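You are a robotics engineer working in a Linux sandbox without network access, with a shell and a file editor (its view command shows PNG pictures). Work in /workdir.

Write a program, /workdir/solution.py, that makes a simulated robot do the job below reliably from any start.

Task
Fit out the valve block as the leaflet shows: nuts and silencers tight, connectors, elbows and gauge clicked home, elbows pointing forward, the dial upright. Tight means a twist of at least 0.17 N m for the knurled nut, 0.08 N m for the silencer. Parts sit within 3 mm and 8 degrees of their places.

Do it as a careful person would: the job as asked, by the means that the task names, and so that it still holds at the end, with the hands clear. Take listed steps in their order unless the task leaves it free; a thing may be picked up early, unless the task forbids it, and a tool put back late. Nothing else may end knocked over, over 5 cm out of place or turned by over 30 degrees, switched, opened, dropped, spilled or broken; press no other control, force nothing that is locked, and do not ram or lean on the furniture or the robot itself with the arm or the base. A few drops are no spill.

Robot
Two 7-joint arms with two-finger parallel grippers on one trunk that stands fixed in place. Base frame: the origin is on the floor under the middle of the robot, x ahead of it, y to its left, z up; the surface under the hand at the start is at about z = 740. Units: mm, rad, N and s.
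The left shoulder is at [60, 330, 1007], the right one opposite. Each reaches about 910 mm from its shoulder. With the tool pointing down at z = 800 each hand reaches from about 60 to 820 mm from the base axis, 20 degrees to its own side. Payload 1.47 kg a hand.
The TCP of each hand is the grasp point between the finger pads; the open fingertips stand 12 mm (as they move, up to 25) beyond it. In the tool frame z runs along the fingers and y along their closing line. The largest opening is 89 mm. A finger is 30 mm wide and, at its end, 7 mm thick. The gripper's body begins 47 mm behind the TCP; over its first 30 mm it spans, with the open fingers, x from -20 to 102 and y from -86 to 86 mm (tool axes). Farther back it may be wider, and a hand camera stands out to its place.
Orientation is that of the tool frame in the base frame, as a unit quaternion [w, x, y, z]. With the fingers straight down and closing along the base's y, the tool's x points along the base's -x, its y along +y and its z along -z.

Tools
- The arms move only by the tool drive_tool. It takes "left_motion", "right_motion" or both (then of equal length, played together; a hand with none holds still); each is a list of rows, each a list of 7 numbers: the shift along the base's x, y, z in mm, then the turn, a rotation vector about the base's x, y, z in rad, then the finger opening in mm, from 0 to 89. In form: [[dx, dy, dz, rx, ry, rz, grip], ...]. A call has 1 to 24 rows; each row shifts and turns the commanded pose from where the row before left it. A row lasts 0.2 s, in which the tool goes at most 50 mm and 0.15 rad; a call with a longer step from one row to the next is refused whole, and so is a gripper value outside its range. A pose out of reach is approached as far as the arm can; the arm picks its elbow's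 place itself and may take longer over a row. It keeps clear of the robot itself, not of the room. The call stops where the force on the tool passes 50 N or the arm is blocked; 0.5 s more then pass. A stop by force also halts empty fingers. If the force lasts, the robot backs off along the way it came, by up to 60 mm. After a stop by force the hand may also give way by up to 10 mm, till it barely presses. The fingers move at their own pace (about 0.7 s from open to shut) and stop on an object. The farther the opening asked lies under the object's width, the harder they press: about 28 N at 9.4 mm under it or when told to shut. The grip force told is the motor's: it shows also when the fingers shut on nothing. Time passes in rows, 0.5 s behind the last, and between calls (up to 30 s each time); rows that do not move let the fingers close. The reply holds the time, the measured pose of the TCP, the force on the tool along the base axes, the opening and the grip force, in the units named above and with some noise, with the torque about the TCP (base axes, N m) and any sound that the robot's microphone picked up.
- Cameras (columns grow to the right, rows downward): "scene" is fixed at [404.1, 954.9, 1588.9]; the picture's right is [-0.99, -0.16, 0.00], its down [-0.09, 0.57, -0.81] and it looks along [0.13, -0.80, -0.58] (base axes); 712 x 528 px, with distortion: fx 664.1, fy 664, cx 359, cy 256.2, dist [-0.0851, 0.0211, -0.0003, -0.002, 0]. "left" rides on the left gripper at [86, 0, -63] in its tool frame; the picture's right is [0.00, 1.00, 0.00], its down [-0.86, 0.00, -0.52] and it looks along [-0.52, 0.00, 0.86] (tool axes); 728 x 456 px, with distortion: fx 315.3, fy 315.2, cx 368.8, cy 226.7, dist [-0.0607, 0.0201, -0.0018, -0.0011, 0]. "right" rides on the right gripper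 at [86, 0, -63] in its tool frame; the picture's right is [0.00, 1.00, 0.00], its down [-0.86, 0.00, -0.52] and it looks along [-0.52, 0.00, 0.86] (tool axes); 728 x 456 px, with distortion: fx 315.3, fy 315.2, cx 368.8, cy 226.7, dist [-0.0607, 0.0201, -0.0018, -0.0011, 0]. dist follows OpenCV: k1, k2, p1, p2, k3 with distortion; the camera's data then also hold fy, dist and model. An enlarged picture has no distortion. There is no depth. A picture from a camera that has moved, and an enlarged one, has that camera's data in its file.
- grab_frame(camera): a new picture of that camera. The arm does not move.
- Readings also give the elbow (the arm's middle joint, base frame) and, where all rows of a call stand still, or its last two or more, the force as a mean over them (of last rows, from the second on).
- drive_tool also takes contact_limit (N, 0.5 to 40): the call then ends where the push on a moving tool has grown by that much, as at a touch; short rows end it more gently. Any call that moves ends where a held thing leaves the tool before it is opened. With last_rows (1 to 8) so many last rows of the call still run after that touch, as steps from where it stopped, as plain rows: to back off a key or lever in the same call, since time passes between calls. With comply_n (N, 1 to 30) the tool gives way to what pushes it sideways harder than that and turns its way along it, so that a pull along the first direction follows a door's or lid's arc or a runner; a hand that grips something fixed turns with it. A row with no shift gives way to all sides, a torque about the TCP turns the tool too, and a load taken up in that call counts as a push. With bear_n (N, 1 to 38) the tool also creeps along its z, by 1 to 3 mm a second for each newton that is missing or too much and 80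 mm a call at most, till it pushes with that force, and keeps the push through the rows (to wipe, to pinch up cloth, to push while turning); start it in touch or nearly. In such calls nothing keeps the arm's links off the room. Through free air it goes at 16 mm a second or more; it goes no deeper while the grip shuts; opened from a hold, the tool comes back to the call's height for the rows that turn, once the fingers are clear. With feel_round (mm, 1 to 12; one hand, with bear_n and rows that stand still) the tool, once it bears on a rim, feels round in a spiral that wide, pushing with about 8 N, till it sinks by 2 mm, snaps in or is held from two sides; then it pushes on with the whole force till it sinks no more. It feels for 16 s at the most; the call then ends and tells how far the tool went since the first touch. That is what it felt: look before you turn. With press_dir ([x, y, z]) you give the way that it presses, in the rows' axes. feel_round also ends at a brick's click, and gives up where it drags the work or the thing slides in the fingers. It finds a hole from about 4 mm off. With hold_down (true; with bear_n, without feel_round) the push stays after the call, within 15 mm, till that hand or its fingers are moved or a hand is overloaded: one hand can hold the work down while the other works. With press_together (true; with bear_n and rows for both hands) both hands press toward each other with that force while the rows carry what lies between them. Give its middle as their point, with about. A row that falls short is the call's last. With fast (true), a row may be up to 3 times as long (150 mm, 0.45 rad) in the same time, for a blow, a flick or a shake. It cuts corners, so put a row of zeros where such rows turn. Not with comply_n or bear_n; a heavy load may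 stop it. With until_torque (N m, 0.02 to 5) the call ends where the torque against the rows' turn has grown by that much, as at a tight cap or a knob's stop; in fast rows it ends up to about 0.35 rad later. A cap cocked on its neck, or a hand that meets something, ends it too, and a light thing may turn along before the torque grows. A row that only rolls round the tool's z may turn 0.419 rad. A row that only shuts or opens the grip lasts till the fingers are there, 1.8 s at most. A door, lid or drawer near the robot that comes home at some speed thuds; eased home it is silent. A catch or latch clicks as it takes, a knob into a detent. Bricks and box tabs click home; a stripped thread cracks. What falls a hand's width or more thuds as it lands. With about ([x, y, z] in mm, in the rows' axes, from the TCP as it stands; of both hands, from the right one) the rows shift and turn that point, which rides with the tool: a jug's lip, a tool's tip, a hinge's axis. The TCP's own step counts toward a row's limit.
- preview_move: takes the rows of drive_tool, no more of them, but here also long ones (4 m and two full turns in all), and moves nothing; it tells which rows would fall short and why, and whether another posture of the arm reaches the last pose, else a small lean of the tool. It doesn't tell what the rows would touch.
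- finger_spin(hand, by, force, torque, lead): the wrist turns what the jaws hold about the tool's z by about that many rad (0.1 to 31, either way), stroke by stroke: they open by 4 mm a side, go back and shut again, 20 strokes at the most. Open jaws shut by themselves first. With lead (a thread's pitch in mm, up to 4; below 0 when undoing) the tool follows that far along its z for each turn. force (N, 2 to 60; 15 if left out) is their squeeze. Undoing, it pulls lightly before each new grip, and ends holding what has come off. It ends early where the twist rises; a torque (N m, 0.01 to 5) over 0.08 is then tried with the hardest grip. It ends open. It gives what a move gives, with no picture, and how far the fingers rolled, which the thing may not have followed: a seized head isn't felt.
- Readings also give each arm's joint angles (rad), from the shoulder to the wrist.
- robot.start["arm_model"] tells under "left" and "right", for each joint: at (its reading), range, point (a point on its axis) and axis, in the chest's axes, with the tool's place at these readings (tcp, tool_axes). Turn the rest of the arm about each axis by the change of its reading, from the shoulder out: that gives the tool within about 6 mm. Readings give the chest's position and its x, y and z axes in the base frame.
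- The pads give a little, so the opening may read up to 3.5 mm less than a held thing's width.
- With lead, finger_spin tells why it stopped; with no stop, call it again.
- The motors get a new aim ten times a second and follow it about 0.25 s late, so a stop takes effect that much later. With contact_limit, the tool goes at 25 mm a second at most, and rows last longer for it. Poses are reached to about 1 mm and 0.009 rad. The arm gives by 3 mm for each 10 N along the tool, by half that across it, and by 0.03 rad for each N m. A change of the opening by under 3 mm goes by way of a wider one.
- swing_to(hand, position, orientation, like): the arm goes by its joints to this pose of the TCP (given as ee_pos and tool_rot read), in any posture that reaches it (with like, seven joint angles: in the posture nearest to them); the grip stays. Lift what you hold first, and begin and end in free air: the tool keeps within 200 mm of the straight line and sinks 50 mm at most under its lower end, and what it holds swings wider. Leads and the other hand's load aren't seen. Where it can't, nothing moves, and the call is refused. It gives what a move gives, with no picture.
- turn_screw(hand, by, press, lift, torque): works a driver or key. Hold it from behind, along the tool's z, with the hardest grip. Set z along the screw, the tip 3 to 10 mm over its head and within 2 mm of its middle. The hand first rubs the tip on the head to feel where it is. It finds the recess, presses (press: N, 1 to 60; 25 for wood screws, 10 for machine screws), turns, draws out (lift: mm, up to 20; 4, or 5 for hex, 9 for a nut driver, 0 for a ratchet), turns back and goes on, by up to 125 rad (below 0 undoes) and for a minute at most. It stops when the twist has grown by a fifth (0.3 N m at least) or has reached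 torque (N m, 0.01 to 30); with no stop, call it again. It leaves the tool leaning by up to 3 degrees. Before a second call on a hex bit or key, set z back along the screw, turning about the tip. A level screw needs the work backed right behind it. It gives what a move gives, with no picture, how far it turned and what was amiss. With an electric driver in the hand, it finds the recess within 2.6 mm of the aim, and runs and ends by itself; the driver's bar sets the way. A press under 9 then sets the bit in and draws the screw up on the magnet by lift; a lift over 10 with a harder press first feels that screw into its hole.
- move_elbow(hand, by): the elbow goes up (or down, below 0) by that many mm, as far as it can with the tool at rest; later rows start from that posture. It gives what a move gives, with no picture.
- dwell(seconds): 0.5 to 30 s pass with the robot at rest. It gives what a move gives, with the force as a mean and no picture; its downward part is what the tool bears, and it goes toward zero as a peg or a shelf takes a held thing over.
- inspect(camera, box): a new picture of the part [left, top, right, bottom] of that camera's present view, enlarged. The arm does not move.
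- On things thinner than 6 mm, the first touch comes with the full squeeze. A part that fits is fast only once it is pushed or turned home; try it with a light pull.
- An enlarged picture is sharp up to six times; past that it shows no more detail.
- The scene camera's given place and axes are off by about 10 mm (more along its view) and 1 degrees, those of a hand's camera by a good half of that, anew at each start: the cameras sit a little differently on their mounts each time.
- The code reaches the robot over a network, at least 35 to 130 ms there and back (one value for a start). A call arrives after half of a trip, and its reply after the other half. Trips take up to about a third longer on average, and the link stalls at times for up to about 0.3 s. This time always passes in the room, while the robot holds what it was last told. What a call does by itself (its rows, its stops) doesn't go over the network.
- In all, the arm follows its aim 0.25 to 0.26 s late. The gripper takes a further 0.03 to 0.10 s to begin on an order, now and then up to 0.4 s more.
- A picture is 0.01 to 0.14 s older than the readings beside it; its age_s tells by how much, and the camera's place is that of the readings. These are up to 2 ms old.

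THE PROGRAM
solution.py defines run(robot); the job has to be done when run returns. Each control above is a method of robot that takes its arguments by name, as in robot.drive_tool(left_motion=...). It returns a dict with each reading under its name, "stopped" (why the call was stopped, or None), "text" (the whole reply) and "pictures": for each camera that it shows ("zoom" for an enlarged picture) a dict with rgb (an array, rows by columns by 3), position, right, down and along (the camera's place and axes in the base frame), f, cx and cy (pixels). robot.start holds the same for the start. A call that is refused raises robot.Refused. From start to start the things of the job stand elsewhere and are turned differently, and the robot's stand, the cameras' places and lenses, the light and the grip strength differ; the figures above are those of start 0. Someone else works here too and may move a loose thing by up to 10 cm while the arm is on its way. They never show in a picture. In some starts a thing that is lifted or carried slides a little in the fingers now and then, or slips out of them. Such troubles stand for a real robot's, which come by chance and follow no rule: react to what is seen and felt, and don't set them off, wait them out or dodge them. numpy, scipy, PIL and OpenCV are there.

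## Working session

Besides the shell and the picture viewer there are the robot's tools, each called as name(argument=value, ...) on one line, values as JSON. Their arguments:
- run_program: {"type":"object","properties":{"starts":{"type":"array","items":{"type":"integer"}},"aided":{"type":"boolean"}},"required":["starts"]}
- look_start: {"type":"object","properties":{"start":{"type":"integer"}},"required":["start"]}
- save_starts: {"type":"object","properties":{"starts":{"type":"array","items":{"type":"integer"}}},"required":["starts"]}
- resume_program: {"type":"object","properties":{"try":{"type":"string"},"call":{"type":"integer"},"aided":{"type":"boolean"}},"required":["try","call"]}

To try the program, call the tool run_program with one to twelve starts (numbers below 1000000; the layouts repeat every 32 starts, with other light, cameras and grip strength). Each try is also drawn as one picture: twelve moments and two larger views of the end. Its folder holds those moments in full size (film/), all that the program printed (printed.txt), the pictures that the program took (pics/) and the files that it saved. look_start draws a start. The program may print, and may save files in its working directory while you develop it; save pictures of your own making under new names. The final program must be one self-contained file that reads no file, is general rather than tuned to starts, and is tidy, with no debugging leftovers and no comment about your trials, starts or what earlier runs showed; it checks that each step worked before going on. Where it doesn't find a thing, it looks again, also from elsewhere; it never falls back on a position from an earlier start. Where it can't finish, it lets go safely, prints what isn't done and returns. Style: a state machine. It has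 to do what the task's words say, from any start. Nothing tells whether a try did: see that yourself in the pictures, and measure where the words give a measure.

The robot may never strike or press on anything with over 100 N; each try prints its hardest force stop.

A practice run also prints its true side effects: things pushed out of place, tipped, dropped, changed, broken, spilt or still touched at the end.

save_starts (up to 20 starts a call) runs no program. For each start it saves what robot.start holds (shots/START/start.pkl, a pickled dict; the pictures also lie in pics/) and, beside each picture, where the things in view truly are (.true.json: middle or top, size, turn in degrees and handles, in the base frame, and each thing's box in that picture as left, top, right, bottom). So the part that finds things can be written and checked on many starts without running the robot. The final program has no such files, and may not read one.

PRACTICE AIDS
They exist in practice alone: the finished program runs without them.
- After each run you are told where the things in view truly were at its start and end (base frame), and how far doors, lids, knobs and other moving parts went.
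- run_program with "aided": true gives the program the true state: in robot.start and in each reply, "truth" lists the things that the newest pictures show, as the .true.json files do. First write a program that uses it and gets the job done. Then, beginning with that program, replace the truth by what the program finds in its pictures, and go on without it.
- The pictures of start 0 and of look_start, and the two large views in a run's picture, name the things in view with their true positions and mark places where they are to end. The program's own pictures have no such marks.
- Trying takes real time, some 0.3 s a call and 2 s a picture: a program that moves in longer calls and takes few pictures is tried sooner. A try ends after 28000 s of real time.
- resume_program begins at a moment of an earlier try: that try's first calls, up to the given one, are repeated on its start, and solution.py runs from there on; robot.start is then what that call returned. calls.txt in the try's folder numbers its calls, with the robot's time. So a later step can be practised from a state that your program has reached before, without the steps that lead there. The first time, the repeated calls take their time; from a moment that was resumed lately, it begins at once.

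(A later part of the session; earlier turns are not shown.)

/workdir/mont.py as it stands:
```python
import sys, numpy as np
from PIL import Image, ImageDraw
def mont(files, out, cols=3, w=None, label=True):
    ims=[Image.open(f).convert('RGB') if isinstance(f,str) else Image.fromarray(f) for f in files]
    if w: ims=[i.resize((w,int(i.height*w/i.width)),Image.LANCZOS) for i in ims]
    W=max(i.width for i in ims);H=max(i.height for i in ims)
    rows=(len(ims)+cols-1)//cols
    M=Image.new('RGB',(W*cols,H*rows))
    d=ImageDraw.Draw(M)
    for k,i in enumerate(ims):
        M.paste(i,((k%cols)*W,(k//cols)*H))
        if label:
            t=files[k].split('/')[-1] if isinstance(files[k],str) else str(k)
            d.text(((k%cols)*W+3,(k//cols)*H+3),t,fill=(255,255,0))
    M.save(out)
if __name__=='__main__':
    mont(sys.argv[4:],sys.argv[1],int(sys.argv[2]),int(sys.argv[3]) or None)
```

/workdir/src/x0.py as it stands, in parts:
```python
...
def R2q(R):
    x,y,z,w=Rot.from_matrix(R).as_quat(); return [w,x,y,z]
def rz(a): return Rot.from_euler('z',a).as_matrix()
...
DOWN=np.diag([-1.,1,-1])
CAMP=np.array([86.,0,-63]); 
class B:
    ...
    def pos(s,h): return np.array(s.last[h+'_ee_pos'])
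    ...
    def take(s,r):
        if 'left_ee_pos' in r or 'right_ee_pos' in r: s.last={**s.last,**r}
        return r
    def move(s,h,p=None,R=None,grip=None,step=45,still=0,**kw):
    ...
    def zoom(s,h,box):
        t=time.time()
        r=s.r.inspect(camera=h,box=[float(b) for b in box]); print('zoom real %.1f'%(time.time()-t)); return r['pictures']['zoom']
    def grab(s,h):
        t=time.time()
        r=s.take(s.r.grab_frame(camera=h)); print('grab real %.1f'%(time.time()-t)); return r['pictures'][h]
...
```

View /workdir/tmp/m.png

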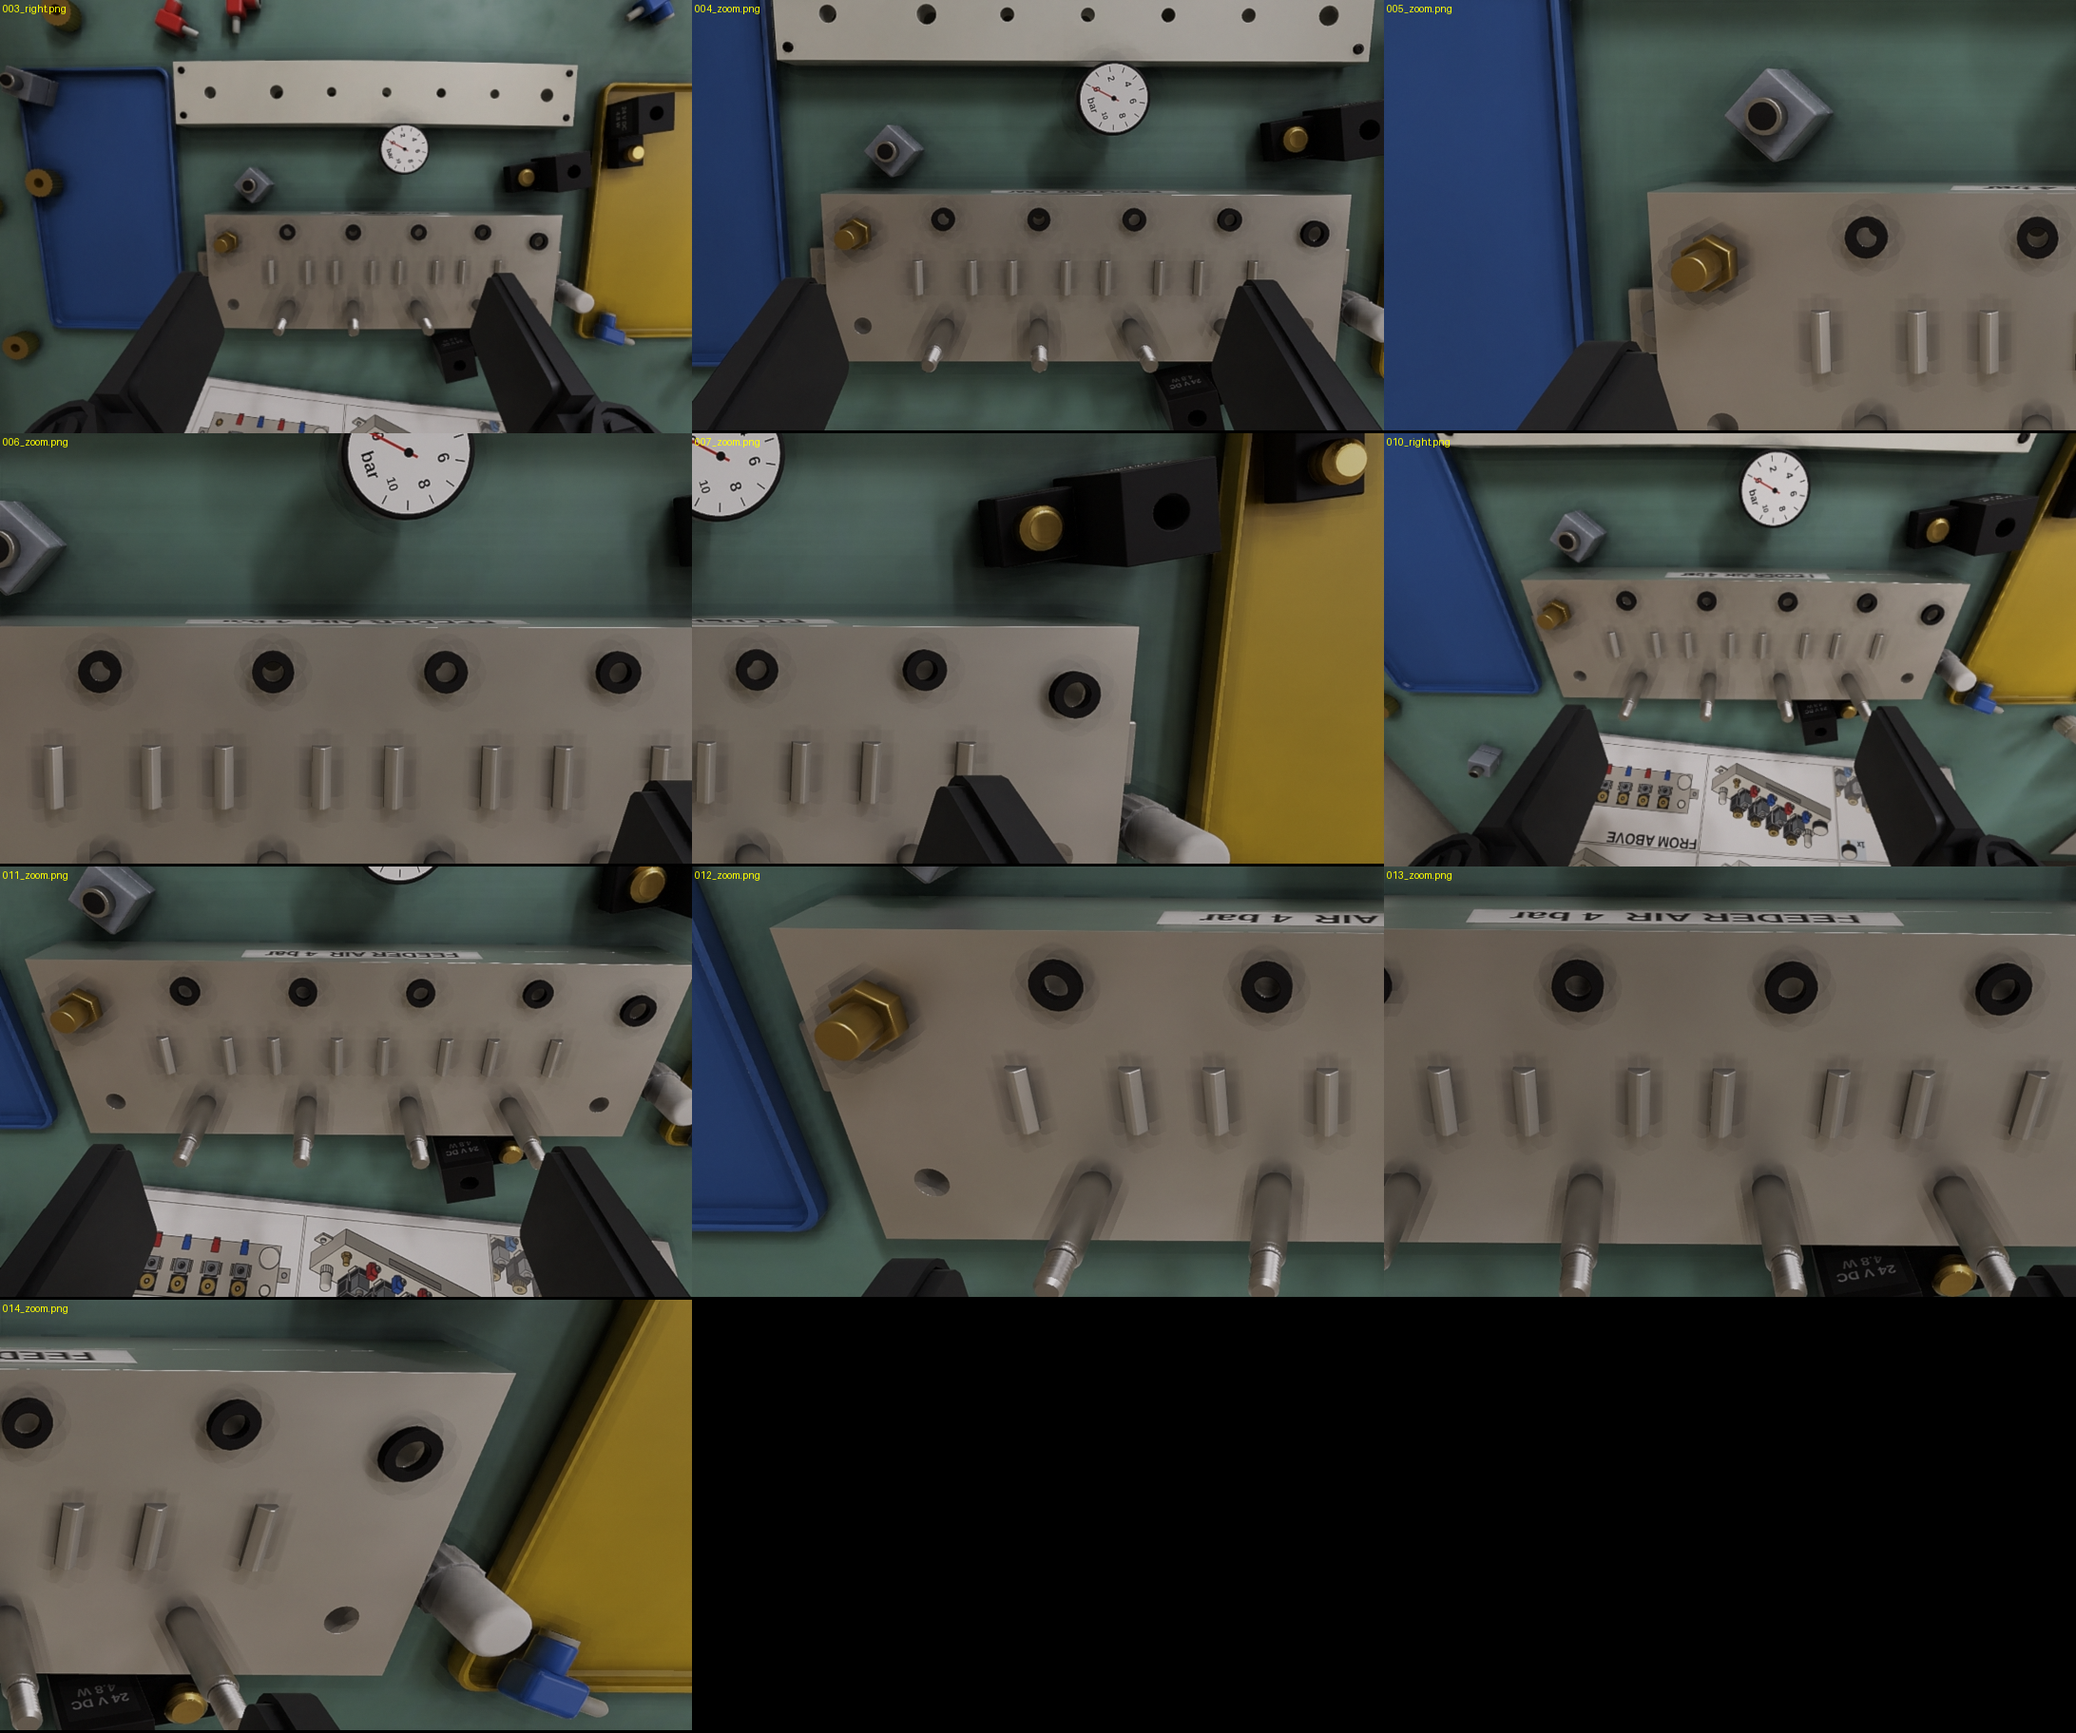

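```bash
cd /workdir/runs/004_start0/pics; python3 /workdir/mont.py /workdir/tmp/m.png 3 0 016_zoom.png 030_zoom.png 032_zoom.png 034_zoom.png 037_zoom.png 041_zoom.png; cat 016_zoom.json; echo; cat 010_right.json; cat ../calls.txt | head -20
```

```text
{"position": [457.5, -310.4, 939.5], "right": [-0.0045, 1.0, -0.0005], "down": [1.0, 0.0045, 0.0009], "along": [0.0009, -0.0005, -1.0], "f": 1420.9, "cx": 367.4, "cy": 225.1, "age_s": 0.022}
{"position": [549.4, -149.5, 963.1], "right": [-0.0023, 1.0, -0.0017], "down": [0.8572, 0.0029, 0.515], "along": [0.515, -0.0002, -0.8572], "f": 315.3, "cx": 368.8, "cy": 226.7, "fy": 315.2, "dist": [-0.0607, 0.0201, -0.0018, -0.0011, 0], "model": "radial", "age_s": 0.031}1 2.4 s drive_tool
2 4.7 s drive_tool
3 4.8 s grab_frame
4 4.8 s inspect
5 4.9 s inspect
6 5.0 s inspect
7 5.1 s inspect
8 6.6 s drive_tool
9 6.7 s grab_frame
10 6.7 s inspect
11 6.8 s inspect
12 6.9 s inspect
13 7.0 s inspect
14 8.9 s drive_tool
15 8.9 s inspect
16 10.6 s drive_tool
17 10.7 s inspect
18 11.6 s drive_tool
19 11.6 s inspect
20 12.4 s drive_tool
```

View /workdir/tmp/m.png

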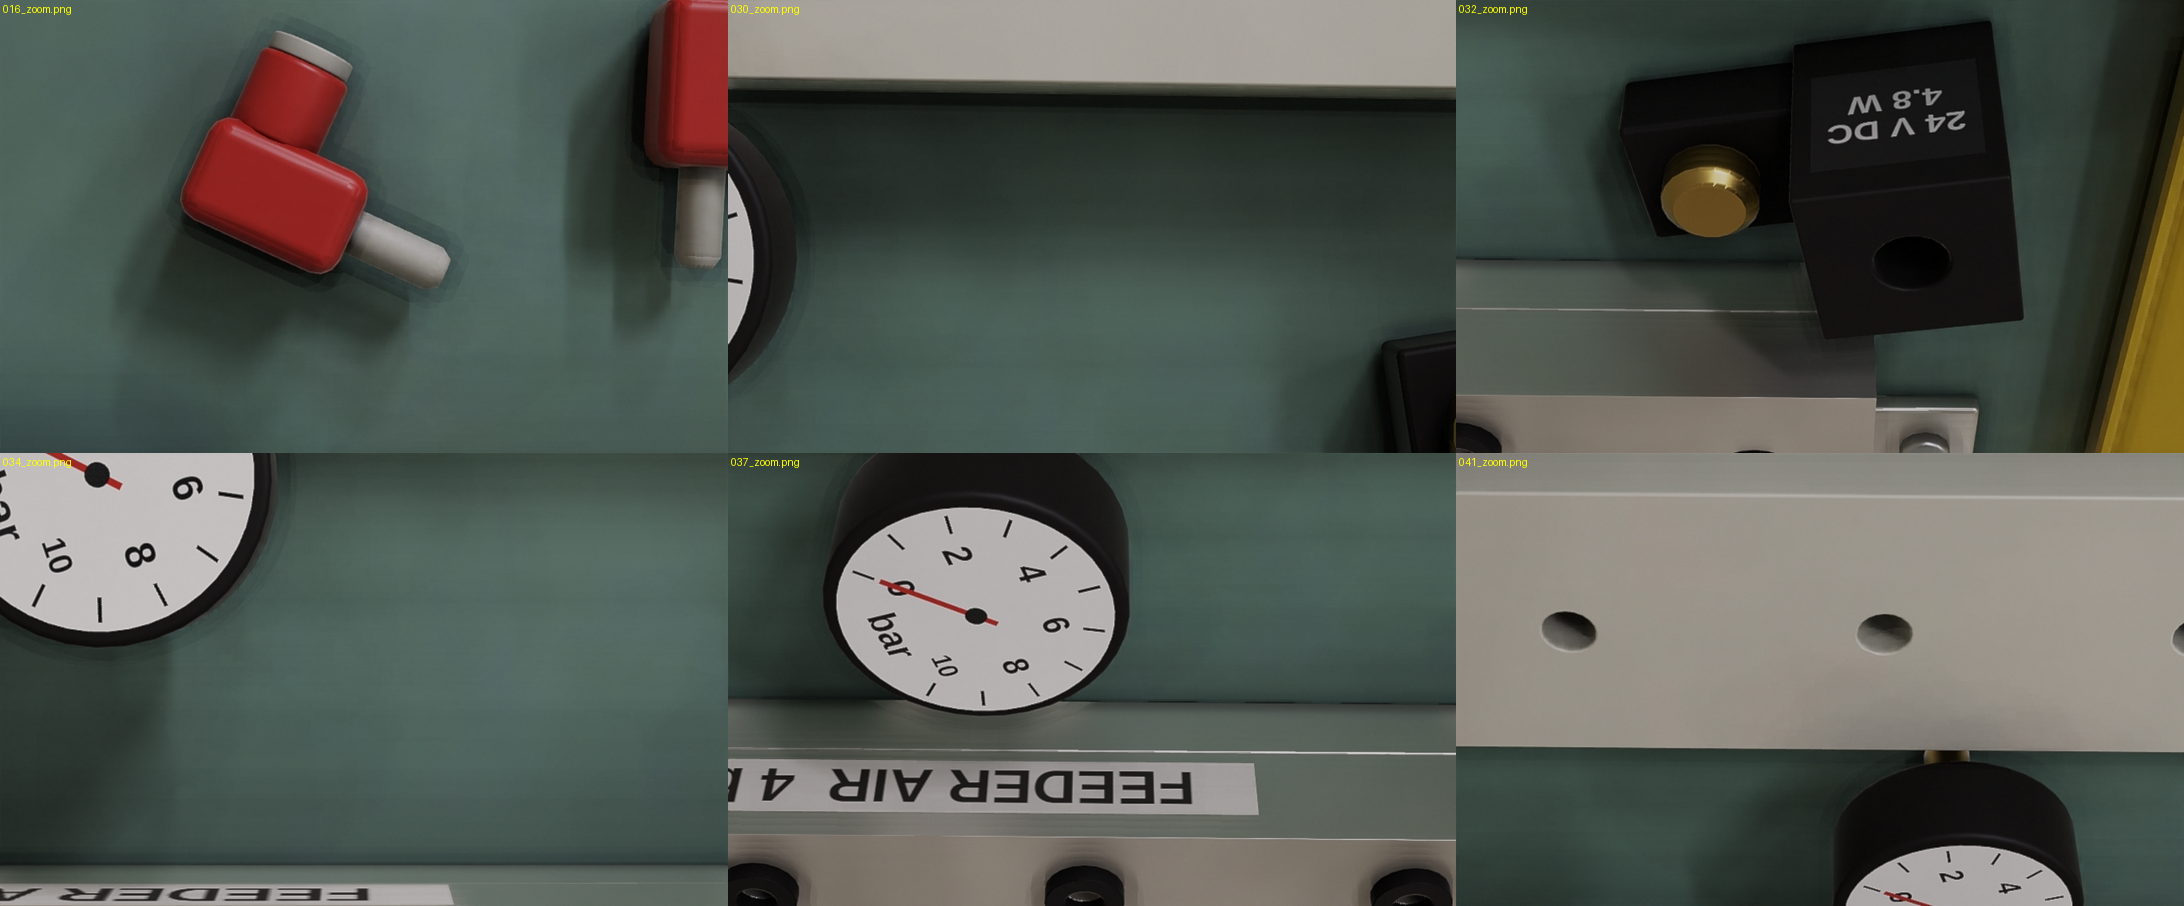

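```bash
cd /workdir; cat > tmp/a.py <<'EOF'
import pickle, sys, numpy as np, cv2
sys.path.insert(0,'.')
from mont import mont
def proj(c,P):
    d=P-np.array(c['position']); z=d@np.array(c['along']); x=d@np.array(c['right'])/z; y=d@np.array(c['down'])/z
    k=c.get('dist',[0]*5); r2=x*x+y*y; s=1+k[0]*r2+k[1]*r2*r2
    u=x*s+2*k[2]*x*y+k[3]*(r2+2*x*x); v=y*s+k[2]*(r2+2*y*y)+2*k[3]*x*y
    return u*c['f']+c['cx'],v*c.get('fy',c['f'])+c['cy']
ims=[]
S=1.5
X,Y=np.meshgrid(np.arange(1050,150,-S),np.arange(400,-750,-S),indexing='ij')
P=np.stack([X,Y,X*0+740],-1)
for s in range(16):
    d=pickle.load(open(f'shots/{s}/start.pkl','rb'))
    c=d['pictures']['right']
    u,v=proj(c,P)
    im=cv2.remap(c['rgb'],u.astype('f4'),v.astype('f4'),cv2.INTER_LINEAR)
    c=d['pictures']['left']
    u,v=proj(c,P)
    im2=cv2.remap(c['rgb'],u.astype('f4'),v.astype('f4'),cv2.INTER_LINEAR)
    m=(im.max(-1)<45)&(im2.max(-1)>45)
    im[m]=im2[m]
    for x in range(200,1100,100): cv2.line(im,(0,int((1050-x)/S)),(15,int((1050-x)/S)),(255,255,0)); cv2.putText(im,str(x),(16,int((1050-x)/S)+4),0,0.4,(255,255,0))
    for y in range(-700,400,100): cv2.line(im,(int((400-y)/S),0),(int((400-y)/S),15),(255,255,0)); cv2.putText(im,str(y),(int((400-y)/S)-12,26),0,0.4,(255,255,0))
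    ims.append(im)
mont(ims[:6],'tmp/m.png',3)
EOF
python3 tmp/a.py
```

```text
(no output)
```

View /workdir/tmp/m.png

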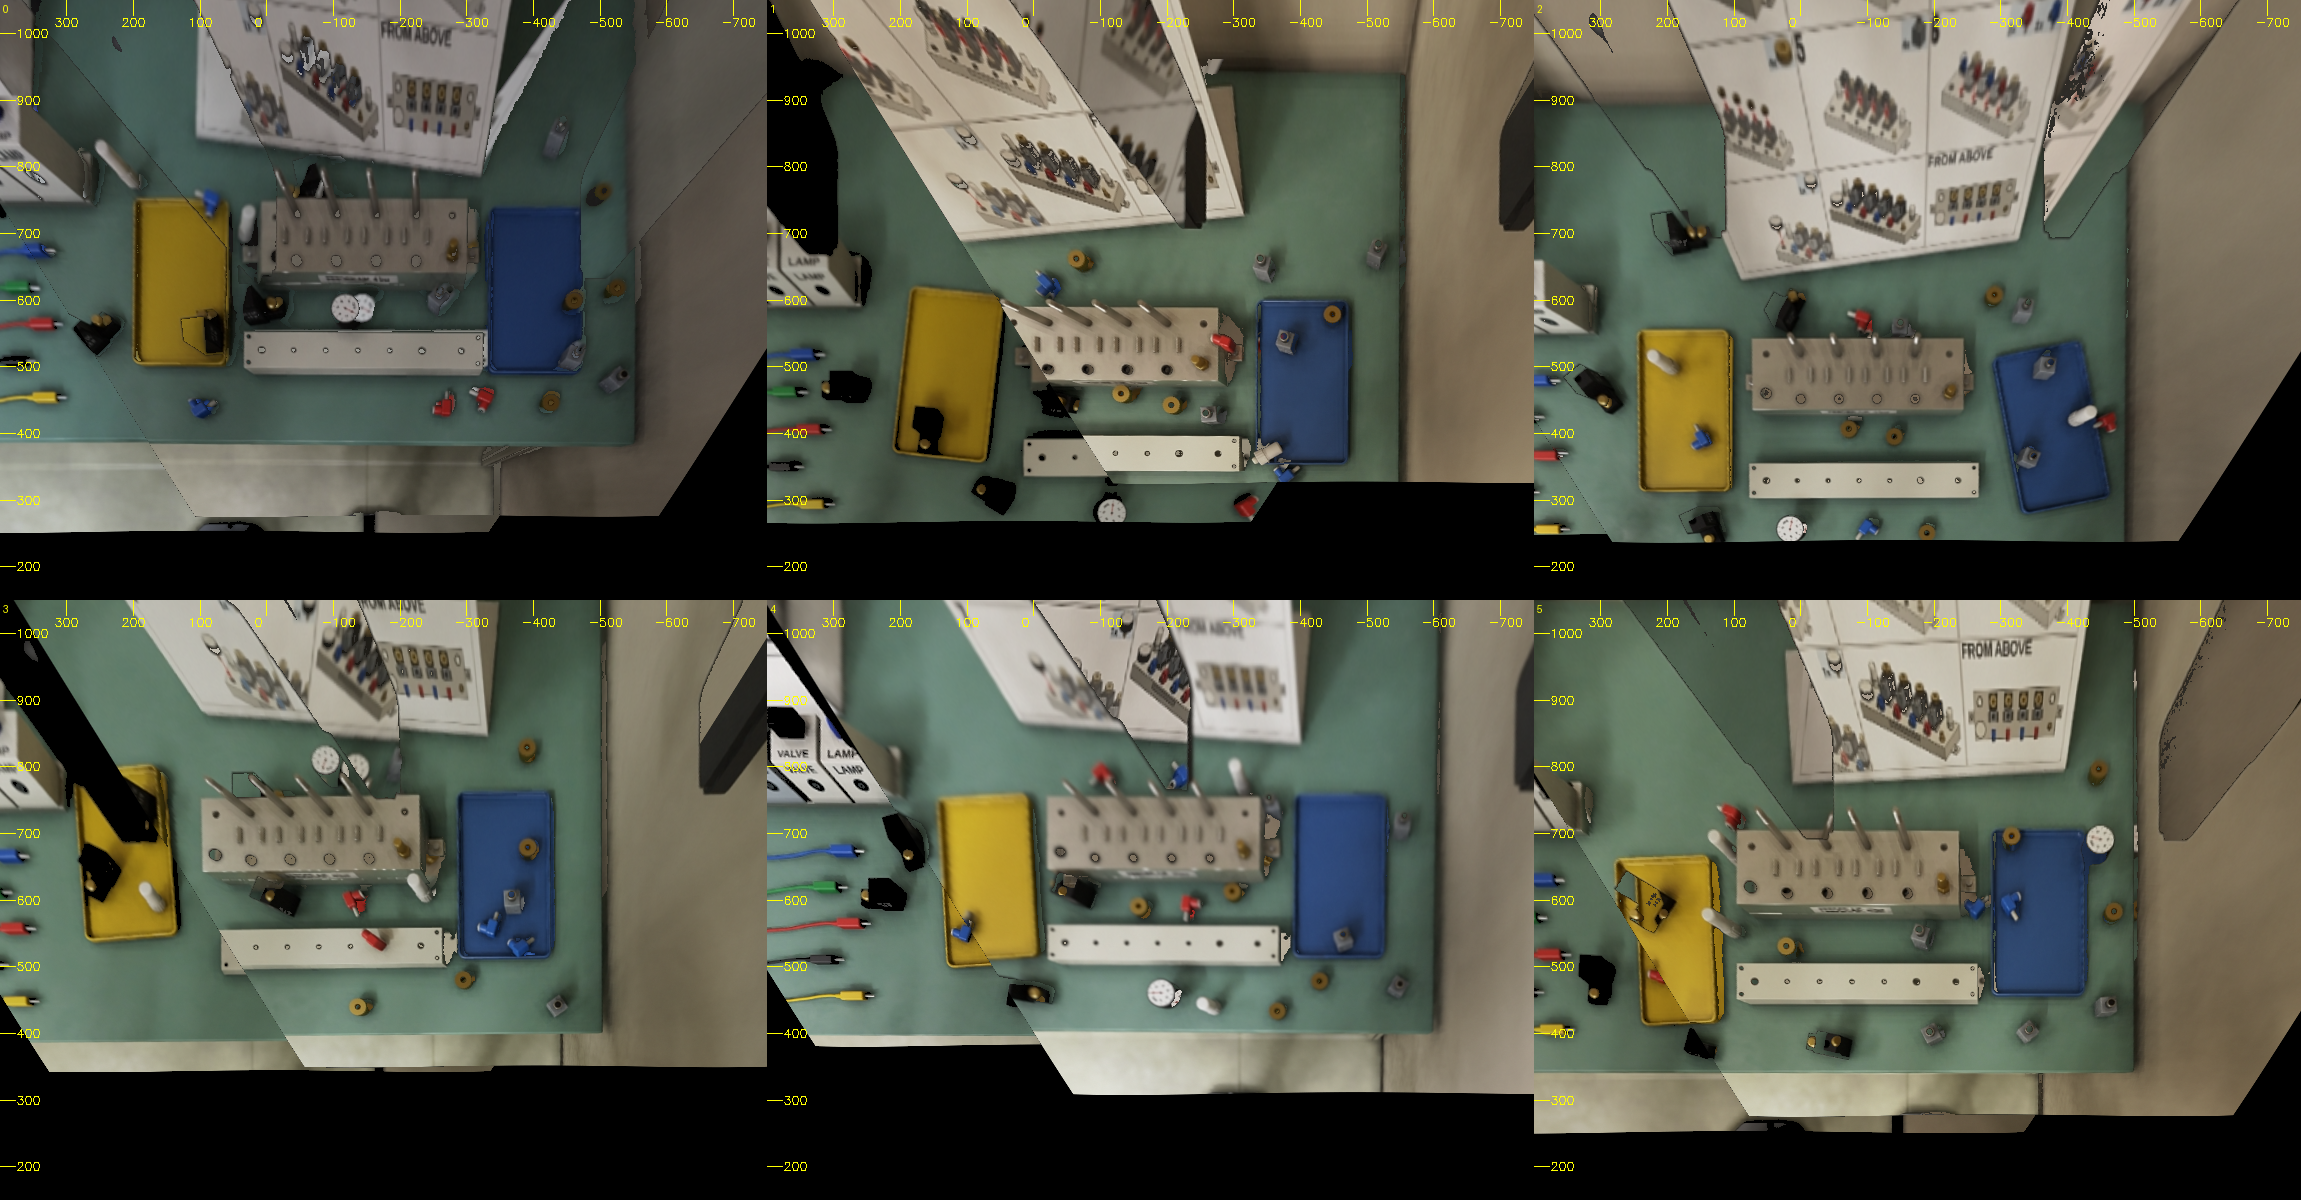

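```bash
cd /workdir; cat > src/xk.py <<'EOF'
def skew(v):
    return np.array([[0,-v[2],v[1]],[v[2],0,-v[0]],[-v[1],v[0],0.]])
class Chain:
    def __init__(s,model,chest):
        s.range=np.array(model['range']); s.chest=np.array(chest)
        s.axis=np.array(model['axis']); s.axis/=np.linalg.norm(s.axis,axis=1)[:,None]
        s.point=np.array(model['point'])+s.chest; s.tcp=np.array(model['tcp'])+s.chest
        s.tool=Rot.from_matrix(np.array(model['tool_axes']).T).as_matrix()
        s.prep()
        R,t=s.links(-np.array(model['at'])[None])
        s.axis=np.einsum('jab,jb->ja',R[0],s.axis); s.point=np.einsum('jab,jb->ja',R[0],s.point)+t[0]
        s.tcp=R[0,6]@s.tcp+t[0,6]; s.tool=R[0,6]@s.tool
        s.prep()
    def prep(s):
        s.K=np.array([skew(a) for a in s.axis]); s.K2=s.K@s.K
    def links(s,q):
        E=np.eye(3)+np.sin(q)[...,None,None]*s.K+(1-np.cos(q))[...,None,None]*s.K2
        e=s.point-np.einsum('njab,jb->nja',E,s.point)
        R=E.copy(); t=e.copy()
        for j in range(1,7):
            R[:,j]=R[:,j-1]@E[:,j]; t[:,j]=t[:,j-1]+np.einsum('nab,nb->na',R[:,j-1],e[:,j])
        return R,t
    def fk(s,q):
        R,t=s.links(q); return R[:,6]@s.tcp+t[:,6],R[:,6]@s.tool,R,t
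    def ik(s,p,Rt,q0,iters=60):
        q=q0.copy(); lo,hi=s.range[:,0]+0.08,s.range[:,1]-0.08
        for _ in range(iters):
            P,Q,R,t=s.fk(q)
            e=np.concatenate([(p-P)/300,Rot.from_matrix(Rt@Q.transpose(0,2,1)).as_rotvec()],1)
            ax=np.einsum('njab,jb->nja',R,s.axis); pt=np.einsum('njab,jb->nja',R,s.point)+t
            J=np.concatenate([np.cross(ax,P[:,None]-pt)/300,ax],2).transpose(0,2,1)
            d=(J.transpose(0,2,1)@np.linalg.solve(J@J.transpose(0,2,1)+2e-3*np.eye(6),e[...,None]))[...,0]
            d*=np.minimum(1,0.4/np.abs(d).max(1,keepdims=True).clip(1e-9))
            q=np.clip(q+d,lo,hi)
        return q,np.linalg.norm(e,axis=1)
def swing(b,h,p,R,pref=None):
    ch=b.chain[h]; q0=np.array(b.last[h+'_joint angles'])
    rng=np.random.default_rng(0)
    seeds=np.vstack([q0,np.array([0,0,0,1.5,0,1.5,0])+rng.normal(size=(60,7))*[.6,.3,.5,.3,.6,.3,2]])
    q,e=ch.ik(np.array(p,float),R,seeds)
    Rl,t=ch.links(q); el=Rl[:,3]@ch.point[3]+t[:,3]
    cost=e*1000+np.abs(q-q0).sum(1)*0.2+np.abs(q[:,2])+np.abs(q[:,4])*0.3+np.maximum(0,-380-el[:,1])/20
    k=np.argmin(cost); t0=time.time()
    try:
        r=b.take(b.r.swing_to(hand=h,position=[float(v) for v in p],orientation=[float(v) for v in R2q(R)],like=[float(v) for v in q[k]]))
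    except b.r.Refused as ex:
        print('refused',ex, e[k], q[k].round(2)); return False
    print('swing',h,np.round(p,1),'->',b.pos(h),'rerr',np.round(Rot.from_matrix(R@b.R(h).T).as_rotvec(),3),'q',q[k].round(2),r[h+'_joint angles'],'stop',r['stopped'],'t',r['t'],'real %.1f'%(time.time()-t0), r['text'].split('\n')[0], 'fkerr',(ch.fk(np.array([r[h+'_joint angles']]))[0][0]-b.pos(h)).round(1))
    return True
def look_pose(target,eye,down):
    al=np.array(target,float)-eye; al/=np.linalg.norm(al); d=np.array(down,float); d-=al*(d@al); d/=np.linalg.norm(d)
    C=np.stack([np.cross(d,al),d,al],1)
    Ct=np.array([[0,1,0],[-0.856,0,-0.517],[-0.517,0,0.856]]).T
    R=Rot.from_matrix(C@Ct.T).as_matrix()
    return np.array(eye)-R@CAMP,R
def setup(robot):
    b=B(robot); b.chain={h:Chain(robot.start['arm_model'][h],robot.start['chest position']) for h in ('left','right')}; b.shots=[]
    return b
def shot(b,h,box=None,tag=None):
    p=b.grab(h) if box is None else b.zoom(h,box)
    b.shots.append(dict(pic=p,cam=h,tag=tag,box=box,read={k:v for k,v in b.last.items() if k not in('pictures',)}))
    return p
def dump(b): pickle.dump(b.shots,open('shots.pkl','wb'))
EOF
cat src/x0.py src/xk.py > solution.py; cat >> solution.py <<'EOF'
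def run(robot):
    import os
    print('wall',time.time(),os.getcwd(),os.cpu_count(),os.uname())
    b=setup(robot)
    for h in ('left','right'):
        c=b.chain[h]; print(c.axis.round(3),c.point.round(1),c.tcp.round(1),c.tool.round(3))
    swing(b,'left',[400,330,1100],DOWN)
    swing(b,'right',[450,-150,1000],rz(0.0)@DOWN)
    tg=[450,-150,1070]
    p,R=look_pose(tg,np.array([450,200,1070.]),[0,0,-1])
    swing(b,'left',p,R)
    shot(b,'left'); shot(b,'left',[200,120,540,330]); shot(b,'scene')
    swing(b,'right',[450,-150,1000],rz(1.57)@DOWN)
    shot(b,'left'); 
    for g in (89,60,40,25,14,0):
        r=b.move('right',grip=g,still=3)
        print(r['right_width'],r['right_finger_force'])
        shot(b,'left',[250,200,490,350],g); shot(b,'right',None,g)
    swing(b,'right',[450,-150,1000],rz(3.14)@DOWN)
    shot(b,'left'); shot(b,'left',[250,200,490,350]); 
    dump(b)
    print('wall',time.time())
EOF
```

```text
(no output)
```

run_program(starts=[0,4,3])

```text
start 0: the program ran to its end; ended at 24 s after 29 calls; force stops 0; side effects: none; picture: runs/005_start0/film.png
truly, at the start (base frame, mm): solenoid coil middle [550.0, 242.0, 757.0], turned 46.0 degrees; solenoid coil middle [751.0, -59.0, 757.0], turned -166.0 degrees; solenoid coil middle [550.0, 76.0, 761.0], turned 97.0 degrees; solenoid coil middle [586.0, 0.0, 757.0], turned 10.0 degrees; knurled nut middle [594.0, -444.0, 750.0], turned -141.0 degrees; coil connector middle [596.0, -253.0, 754.0], turned 47.0 degrees; blue elbow middle [447.0, 88.0, 747.0], turned -148.0 degrees; knurled nut middle [451.0, -415.0, 746.0], turned 151.0 degrees; coil connector middle [513.0, -442.0, 758.0], turned -109.0 degrees; red elbow middle [456.0, -313.0, 747.0], turned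 -25.0 degrees; knurled nut middle [754.0, -494.0, 746.0], turned -137.0 degrees; coil connector middle [829.0, -420.0, 754.0], turned 65.0 degrees; blue elbow middle [734.0, 88.0, 754.0], turned 0.0 degrees; knurled nut middle [615.0, -508.0, 746.0], turned -115.0 degrees; coil connector middle [484.0, -505.0, 754.0], turned -135.0 degrees; red elbow middle [451.0, -259.0, 747.0], turned -93.0 degrees
truly, at the end (base frame, mm): solenoid coil middle [550.0, 242.0, 757.0], turned 46.0 degrees; solenoid coil middle [751.0, -59.0, 757.0], turned -166.0 degrees; solenoid coil middle [550.0, 76.0, 761.0], turned 97.0 degrees; solenoid coil middle [586.0, 0.0, 757.0], turned 10.0 degrees; knurled nut middle [594.0, -444.0, 750.0], turned -141.0 degrees; coil connector middle [596.0, -253.0, 754.0], turned 47.0 degrees; blue elbow middle [447.0, 88.0, 747.0], turned -148.0 degrees; knurled nut middle [451.0, -415.0, 746.0], turned 151.0 degrees; coil connector middle [513.0, -442.0, 758.0], turned -109.0 degrees; red elbow middle [456.0, -313.0, 747.0], turned -25.0 degrees; knurled nut middle [754.0, -494.0, 746.0], turned -137.0 degrees; coil connector middle [829.0, -420.0, 754.0], turned 65.0 degrees; blue elbow middle [734.0, 88.0, 754.0], turned 0.0 degrees; knurled nut middle [615.0, -508.0, 746.0], turned -115.0 degrees; coil connector middle [484.0, -505.0, 754.0], turned -135.0 degrees; red elbow middle [451.0, -259.0, 747.0], turned -93.0 degrees
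1642.3]
 [  34.9  330.1 1642.3]
 [ -41.1  330.1 1739.3]] [ -41.1  330.1 1889.1] [[-1. -0. -0.]
 [ 0. -1.  0.]
 [-0.  0.  1.]]
[[ 0.  0.  1.]
 [ 0.  1.  0.]
 [-0. -0.  1.]
 [-0.  1.  0.]
 [-0. -0.  1.]
 [-0.  1.  0.]
 [-0. -0.  1.]] [[  59.9 -329.9 1006.9]
 [  59.9 -329.9 1006.9]
 [  59.9 -329.9 1299.9]
 [ 112.4 -329.9 1299.9]
 [  34.9 -329.9 1642.4]
 [  34.9 -329.9 1642.4]
 [ -41.1 -329.9 1739.4]] [ -41.2 -330.  1889.2] [[-1.  0. -0.]
 [-0. -1. -0.]
 [-0. -0.  1.]]
swing left [ 400  330 1100] -> [ 400.3  329.1 1100.3] rerr [-0.002 -0.002 -0.006] q [ 0.46 -0.5  -0.34  2.1  -0.16  1.52 -2.97] [0.473, -0.494, -0.346, 2.093, -0.162, 1.522, -2.964] stop None t 2.2 real 1.5 t: 2.2 fkerr [-0.3 -0.4 -0.7]
swing right [ 450 -150 1000] -> [ 450.7 -149.5  999.7] rerr [0.002 0.002 0.   ] q [ 0.43 -0.15  0.    2.11  0.    1.18 -2.71] [0.436, -0.152, -0.002, 2.11, -0.003, 1.182, -2.705] stop None t 3.9 real 1.1 t: 3.9 fkerr [-0.1  0.   0.6]
refused it found no way there; nothing moved 1.5796187610394625e-15 [-0.03  0.41 -0.02  2.37  1.74  2.1  -2.72]
grab real 1.5
zoom real 1.3
grab real 1.5
swing right [ 450 -150 1000] -> [ 449.9 -149.9 1000. ] rerr [-0.    -0.003  0.005] q [ 0.46 -0.15 -0.03  2.11 -0.    1.18  2.01] [0.393, -0.154, 0.038, 2.112, 0.005, 1.185, 2.004] stop None t 10.4 real 4.1 t: 10.4 fkerr [-0.5 -0.1  0. ]
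grab real 1.8
move right [ 449.9 -149.9 1000. ] -> [ 449.9 -149.9 1000. ] rerr [-0.    -0.    -0.003] stop None t 11.8 real 0.9 []
89.0 0.1
zoom real 1.3
grab real 1.6
move right [ 449.9 -149.9 1000. ] -> [ 449.9 -149.9 1000. ] rerr [0. 0. 0.] stop None t 13.7 real 1.0 []
59.7 0.1
zoom real 1.4
grab real 1.2
move right [ 449.9 -149.9 1000. ] -> [ 449.9 -149.9 1000. ] rerr [0. 0. 0.] stop None t 15.5 real 1.2 []
39.9 0.0
zoom real 1.8
grab real 1.3
move right [ 449.9 -149.9 1000. ] -> [ 449.9 -149.9 1000. ] rerr [0. 0. 0.] stop None t 17.3 real 1.2 []
24.7 0.1
zoom real 1.4
grab real 1.3
move right [ 449.9 -149.9 1000. ] -> [ 449.9 -149.9 1000. ] rerr [0. 0. 0.] stop None t 19.1 real 1.2 []
13.9 0.1
zoom real 1.4
grab real 1.3
move right [ 449.9 -149.9 1000. ] -> [ 449.9 -149.9 1000. ] rerr [0. 0. 0.] stop None t 20.8 real 1.4 []
0.1 22.4
zoom real 1.7
grab real 1.2
swing right [ 450 -150 1000] -> [ 449.9 -150.2 1000. ] rerr [ 0.002 -0.    -0.006] q [ 0.42 -0.15  0.01  2.11  0.    1.18  0.43] [0.476, -0.154, -0.04, 2.112, -0.009, 1.183, 0.436] stop None t 23.6 real 1.8 t: 23.6 fkerr [-0.   0.3  0.2]
grab real 1.5
zoom real 1.0
wall 1797867076.8121226

start 4: the program ran to its end; ended at 32 s after 29 calls; force stops 0; side effects: none; picture: runs/005_start4/film.png
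truly, at the start (base frame, mm): solenoid coil middle [450.0, 10.0, 757.0], turned -10.0 degrees; solenoid coil middle [600.0, -54.0, 757.0], turned 161.0 degrees; solenoid coil middle [675.0, 191.0, 757.0], turned -74.0 degrees; solenoid coil middle [600.0, 230.0, 757.0], turned 180.0 degrees; knurled nut middle [469.0, -424.0, 746.0], turned 167.0 degrees; coil connector middle [721.0, -352.0, 754.0], turned -165.0 degrees; blue elbow middle [555.0, 108.0, 751.0], turned -110.0 degrees; knurled nut middle [600.0, -294.0, 746.0], turned -99.0 degrees; coil connector middle [528.0, -459.0, 758.0], turned 112.0 degrees; red elbow middle [767.0, -98.0, 747.0], turned 42.0 degrees; knurled nut middle [577.0, -156.0, 746.0], turned 143.0 degrees; coil connector middle [696.0, -543.0, 754.0], turned -7.0 degrees; blue elbow middle [784.0, -206.0, 747.0], turned -58.0 degrees; knurled nut middle [424.0, -362.0, 746.0], turned 177.0 degrees; coil connector middle [461.0, -540.0, 754.0], turned -121.0 degrees; red elbow middle [575.0, -232.0, 747.0], turned 82.0 degrees
truly, at the end (base frame, mm): solenoid coil middle [450.0, 10.0, 757.0], turned -10.0 degrees; solenoid coil middle [600.0, -54.0, 757.0], turned 161.0 degrees; solenoid coil middle [675.0, 191.0, 757.0], turned -74.0 degrees; solenoid coil middle [600.0, 230.0, 757.0], turned 180.0 degrees; knurled nut middle [469.0, -424.0, 746.0], turned 167.0 degrees; blue elbow middle [555.0, 108.0, 751.0], turned -110.0 degrees; knurled nut middle [600.0, -294.0, 746.0], turned -99.0 degrees; coil connector middle [528.0, -459.0, 758.0], turned 112.0 degrees; red elbow middle [767.0, -98.0, 747.0], turned 42.0 degrees; knurled nut middle [577.0, -156.0, 746.0], turned 143.0 degrees; blue elbow middle [784.0, -206.0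, 747.0], turned -58.0 degrees; knurled nut middle [424.0, -362.0, 746.0], turned 177.0 degrees; coil connector middle [461.0, -540.0, 754.0], turned -121.0 degrees; red elbow middle [575.0, -232.0, 747.0], turned 82.0 degrees; silencer middle [429.0, -267.0, 761.0], turned -137.0 degrees; silencer middle [753.0, -310.0, 761.0], turned 21.0 degrees
300.1]
 [  35.1  330.1 1642.7]
 [  35.1  330.1 1642.7]
 [ -40.9  330.1 1739.7]] [ -40.9  330.1 1889.5] [[-1.  0. -0.]
 [-0. -1.  0.]
 [-0.  0.  1.]]
[[ 0.  0.  1.]
 [-0.  1.  0.]
 [-0.  0.  1.]
 [-0.  1.  0.]
 [-0. -0.  1.]
 [-0.  1.  0.]
 [-0. -0.  1.]] [[  60.1 -329.9 1007.1]
 [  60.1 -329.9 1007.1]
 [  60.1 -329.9 1300.1]
 [ 112.6 -329.9 1300.1]
 [  35.1 -329.9 1642.6]
 [  35.1 -329.9 1642.6]
 [ -40.9 -330.  1739.6]] [ -40.9 -330.  1889.4] [[-1.  0. -0.]
 [-0. -1. -0.]
 [-0. -0.  1.]]
swing left [ 400  330 1100] -> [ 400.6  329.4 1100.8] rerr [ 0.    -0.002  0.   ] q [ 0.46 -0.5  -0.34  2.1  -0.16  1.52 -2.97] [0.464, -0.492, -0.34, 2.089, -0.159, 1.522, -2.972] stop None t 2.6 real 1.9 t: 2.6 fkerr [ 0.2 -0.3  0.4]
swing right [ 450 -150 1000] -> [ 449.5 -150.1 1000.2] rerr [ 0.     0.    -0.004] q [ 0.43 -0.15  0.    2.11  0.    1.18 -2.71] [0.415, -0.155, 0.016, 2.114, 0.003, 1.183, -2.714] stop None t 9.5 real 4.7 t: 9.5 fkerr [ 0.1 -0.1 -0.2]
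refused it found no way there; nothing moved 1.6690300014406488e-15 [-0.03  0.42 -0.02  2.37  1.74  2.1  -2.72]
grab real 1.9
zoom real 1.2
grab real 1.6
swing right [ 450 -150 1000] -> [ 449.9 -150.4 1000.2] rerr [-0.001  0.001 -0.004] q [ 0.46 -0.15 -0.03  2.11 -0.    1.18  2.01] [0.363, -0.155, 0.065, 2.114, 0.012, 1.182, 1.991] stop None t 16.5 real 4.0 t: 16.5 fkerr [-0.2  0.5 -0.3]
grab real 1.9
move right [ 449.9 -150.4 1000.2] -> [ 449.9 -150.3 1000.2] rerr [0. 0. 0.] stop None t 18.1 real 1.1 []
89.0 0.1
zoom real 1.4
grab real 1.3
move right [ 449.9 -150.3 1000.2] -> [ 449.9 -150.3 1000.2] rerr [0. 0. 0.] stop None t 20.1 real 1.3 []
60.2 0.0
zoom real 1.4
grab real 1.2
move right [ 449.9 -150.3 1000.2] -> [ 449.9 -150.3 1000.2] rerr [0. 0. 0.] stop None t 22.1 real 1.0 []
39.9 0.0
zoom real 1.7
grab real 1.4
move right [ 449.9 -150.3 1000.2] -> [ 449.9 -150.3 1000.2] rerr [0. 0. 0.] stop None t 24.5 real 1.3 []
24.9 0.0
zoom real 1.4
grab real 1.4
move right [ 449.9 -150.3 1000.2] -> [ 449.9 -150.3 1000.2] rerr [0. 0. 0.] stop None t 26.4 real 1.1 []
14.0 0.1
zoom real 1.4
grab real 1.2
move right [ 449.9 -150.3 1000.2] -> [ 449.9 -150.3 1000.2] rerr [0. 0. 0.] stop None t 28.4 real 1.0 []
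0.2 22.7
zoom real 1.7
grab real 1.1
swing right [ 450 -150 1000] -> [ 450.  -150.1 1000.3] rerr [0. 0. 0.] q [ 0.42 -0.15  0.01  2.11  0.    1.18  0.43] [0.449, -0.152, -0.016, 2.11, -0.002, 1.185, 0.436] stop None t 31.4 real 1.7 t: 31.4 fkerr [ 0.2  0.2 -0.1]
grab real 1.4
zoom real 1.1
wall 1797867080.9481957

start 3: the program ran to its end; ended at 30 s after 29 calls; force stops 0; side effects: none; picture: runs/005_start3/film.png
truly, at the start (base frame, mm): solenoid coil middle [596.0, -15.0, 757.0], turned 157.0 degrees; solenoid coil middle [720.0, 177.0, 761.0], turned -99.0 degrees; solenoid coil middle [735.0, -16.0, 757.0], turned -1.0 degrees; solenoid coil middle [631.0, 247.0, 761.0], turned -117.0 degrees; knurled nut middle [473.0, -292.0, 746.0], turned -172.0 degrees; coil connector middle [738.0, -197.0, 754.0], turned -171.0 degrees; blue elbow middle [555.0, -331.0, 751.0], turned -109.0 degrees; knurled nut middle [658.0, -387.0, 750.0], turned 130.0 degrees; coil connector middle [434.0, -427.0, 754.0], turned 124.0 degrees; red elbow middle [587.0, -137.0, 747.0], turned 112.0 degrees; knurled nut middle [802.0, -387.0, 746.0], turned 91.0 degrees; coil connector middle [582.0, -365.0, 758.0], turned 3.0 degrees; blue elbow middle [525.0, -377.0, 752.0], turned -168.0 degrees; knurled nut middle [435.0, -139.0, 746.0], turned 16.0 degrees; coil connector middle [797.0, -189.0, 754.0], turned -99.0 degrees; red elbow middle [524.0, -175.0, 764.0], turned 139.0 degrees
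truly, at the end (base frame, mm): solenoid coil middle [596.0, -15.0, 757.0], turned 157.0 degrees; solenoid coil middle [720.0, 177.0, 761.0], turned -99.0 degrees; solenoid coil middle [735.0, -16.0, 757.0], turned -1.0 degrees; solenoid coil middle [631.0, 247.0, 761.0], turned -117.0 degrees; knurled nut middle [473.0, -292.0, 746.0], turned -172.0 degrees; coil connector middle [738.0, -197.0, 754.0], turned -171.0 degrees; blue elbow middle [555.0, -331.0, 751.0], turned -109.0 degrees; coil connector middle [434.0, -427.0, 754.0], turned 124.0 degrees; red elbow middle [587.0, -137.0, 747.0], turned 112.0 degrees; knurled nut middle [802.0, -387.0, 746.0], turned 91.0 degrees; coil connector middle [582.0, -365.0, 758.0], turned 3.0 degrees; blue elbow middle [525.0, -377.0, 752.0], turned -168.0 degrees; knurled nut middle [435.0, -139.0, 746.0], turned 16.0 degrees; coil connector middle [797.0, -189.0, 754.0], turned -99.0 degrees; red elbow middle [524.0, -175.0, 764.0], turned 139.0 degrees; silencer middle [594.0, 164.0, 765.0], turned -95.0 degrees
]
 [  34.9  329.8 1642.4]
 [  34.9  329.8 1642.4]
 [ -41.1  329.9 1739.4]] [ -41.1  329.8 1889.2] [[-1.  0. -0.]
 [-0. -1. -0.]
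 [-0. -0.  1.]]
[[ 0.  0.  1.]
 [ 0.  1.  0.]
 [-0. -0.  1.]
 [-0.  1.  0.]
 [ 0. -0.  1.]
 [-0.  1.  0.]
 [ 0. -0.  1.]] [[  60.  -330.1 1006.9]
 [  60.  -330.1 1006.9]
 [  60.  -330.1 1299.9]
 [ 112.5 -330.  1299.9]
 [  35.1 -330.1 1642.4]
 [  35.1 -330.1 1642.4]
 [ -40.9 -330.1 1739.4]] [ -40.9 -330.1 1889.2] [[-1.  0.  0.]
 [-0. -1. -0.]
 [ 0. -0.  1.]]
swing left [ 400  330 1100] -> [ 399.3  331.5 1099.5] rerr [0.    0.    0.002] q [ 0.46 -0.5  -0.34  2.1  -0.16  1.52 -2.97] [0.468, -0.501, -0.347, 2.098, -0.164, 1.518, -2.976] stop None t 1.7 real 1.5 t: 1.7 fkerr [ 0.3 -0.4  0.4]
swing right [ 450 -150 1000] -> [ 450.2 -149.5 1000.3] rerr [ 0.002  0.002 -0.002] q [ 0.43 -0.15  0.    2.11  0.    1.18 -2.71] [0.407, -0.152, 0.026, 2.11, 0.003, 1.183, -2.71] stop None t 8.7 real 4.4 t: 8.7 fkerr [-0.1  0.3 -0.2]
refused it found no way there; nothing moved 2.3661895941835463e-15 [-0.03  0.42 -0.02  2.37  1.74  2.1  -2.72]
grab real 1.3
zoom real 1.2
grab real 1.5
swing right [ 450 -150 1000] -> [ 450.2 -150.3 1000.1] rerr [-0.004  0.001 -0.001] q [ 0.46 -0.15 -0.03  2.11 -0.    1.18  2.01] [0.482, -0.155, -0.049, 2.114, -0.005, 1.18, 2.007] stop None t 15.6 real 4.0 t: 15.6 fkerr [-0.  -0.1 -0.3]
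grab real 2.0
move right [ 450.2 -150.3 1000.1] -> [ 450.3 -150.3 1000.1] rerr [0. 0. 0.] stop None t 17.1 real 1.1 []
88.9 0.0
zoom real 1.4
grab real 1.5
move right [ 450.3 -150.3 1000.1] -> [ 450.3 -150.3 1000.1] rerr [0. 0. 0.] stop None t 19.1 real 1.3 []
59.9 0.2
zoom real 1.4
grab real 1.2
move right [ 450.3 -150.3 1000.1] -> [ 450.3 -150.3 1000.1] rerr [0. 0. 0.] stop None t 21.0 real 1.2 []
39.9 0.0
zoom real 1.7
grab real 1.1
move right [ 450.3 -150.3 1000.1] -> [ 450.3 -150.3 1000.1] rerr [0. 0. 0.] stop None t 22.9 real 1.0 []
24.9 0.1
zoom real 1.4
grab real 1.3
move right [ 450.3 -150.3 1000.1] -> [ 450.3 -150.3 1000.1] rerr [0. 0. 0.] stop None t 24.8 real 1.3 []
14.1 0.1
zoom real 1.4
grab real 1.3
move right [ 450.3 -150.3 1000.1] -> [ 450.3 -150.3 1000.1] rerr [0. 0. 0.] stop None t 26.7 real 1.1 []
0.2 22.4
zoom real 1.7
grab real 1.2
swing right [ 450 -150 1000] -> [ 450.3 -149.7 1000.4] rerr [-0.002 -0.002  0.002] q [ 0.45 -0.15 -0.02  2.11 -0.    1.18  0.44] [0.45, -0.15, -0.019, 2.108, 0.0, 1.187, 0.436] stop None t 29.6 real 1.8 t: 29.6 fkerr [-0.  -0.7 -0.6]
grab real 1.5
zoom real 1.1
wall 1797867080.4020095
```

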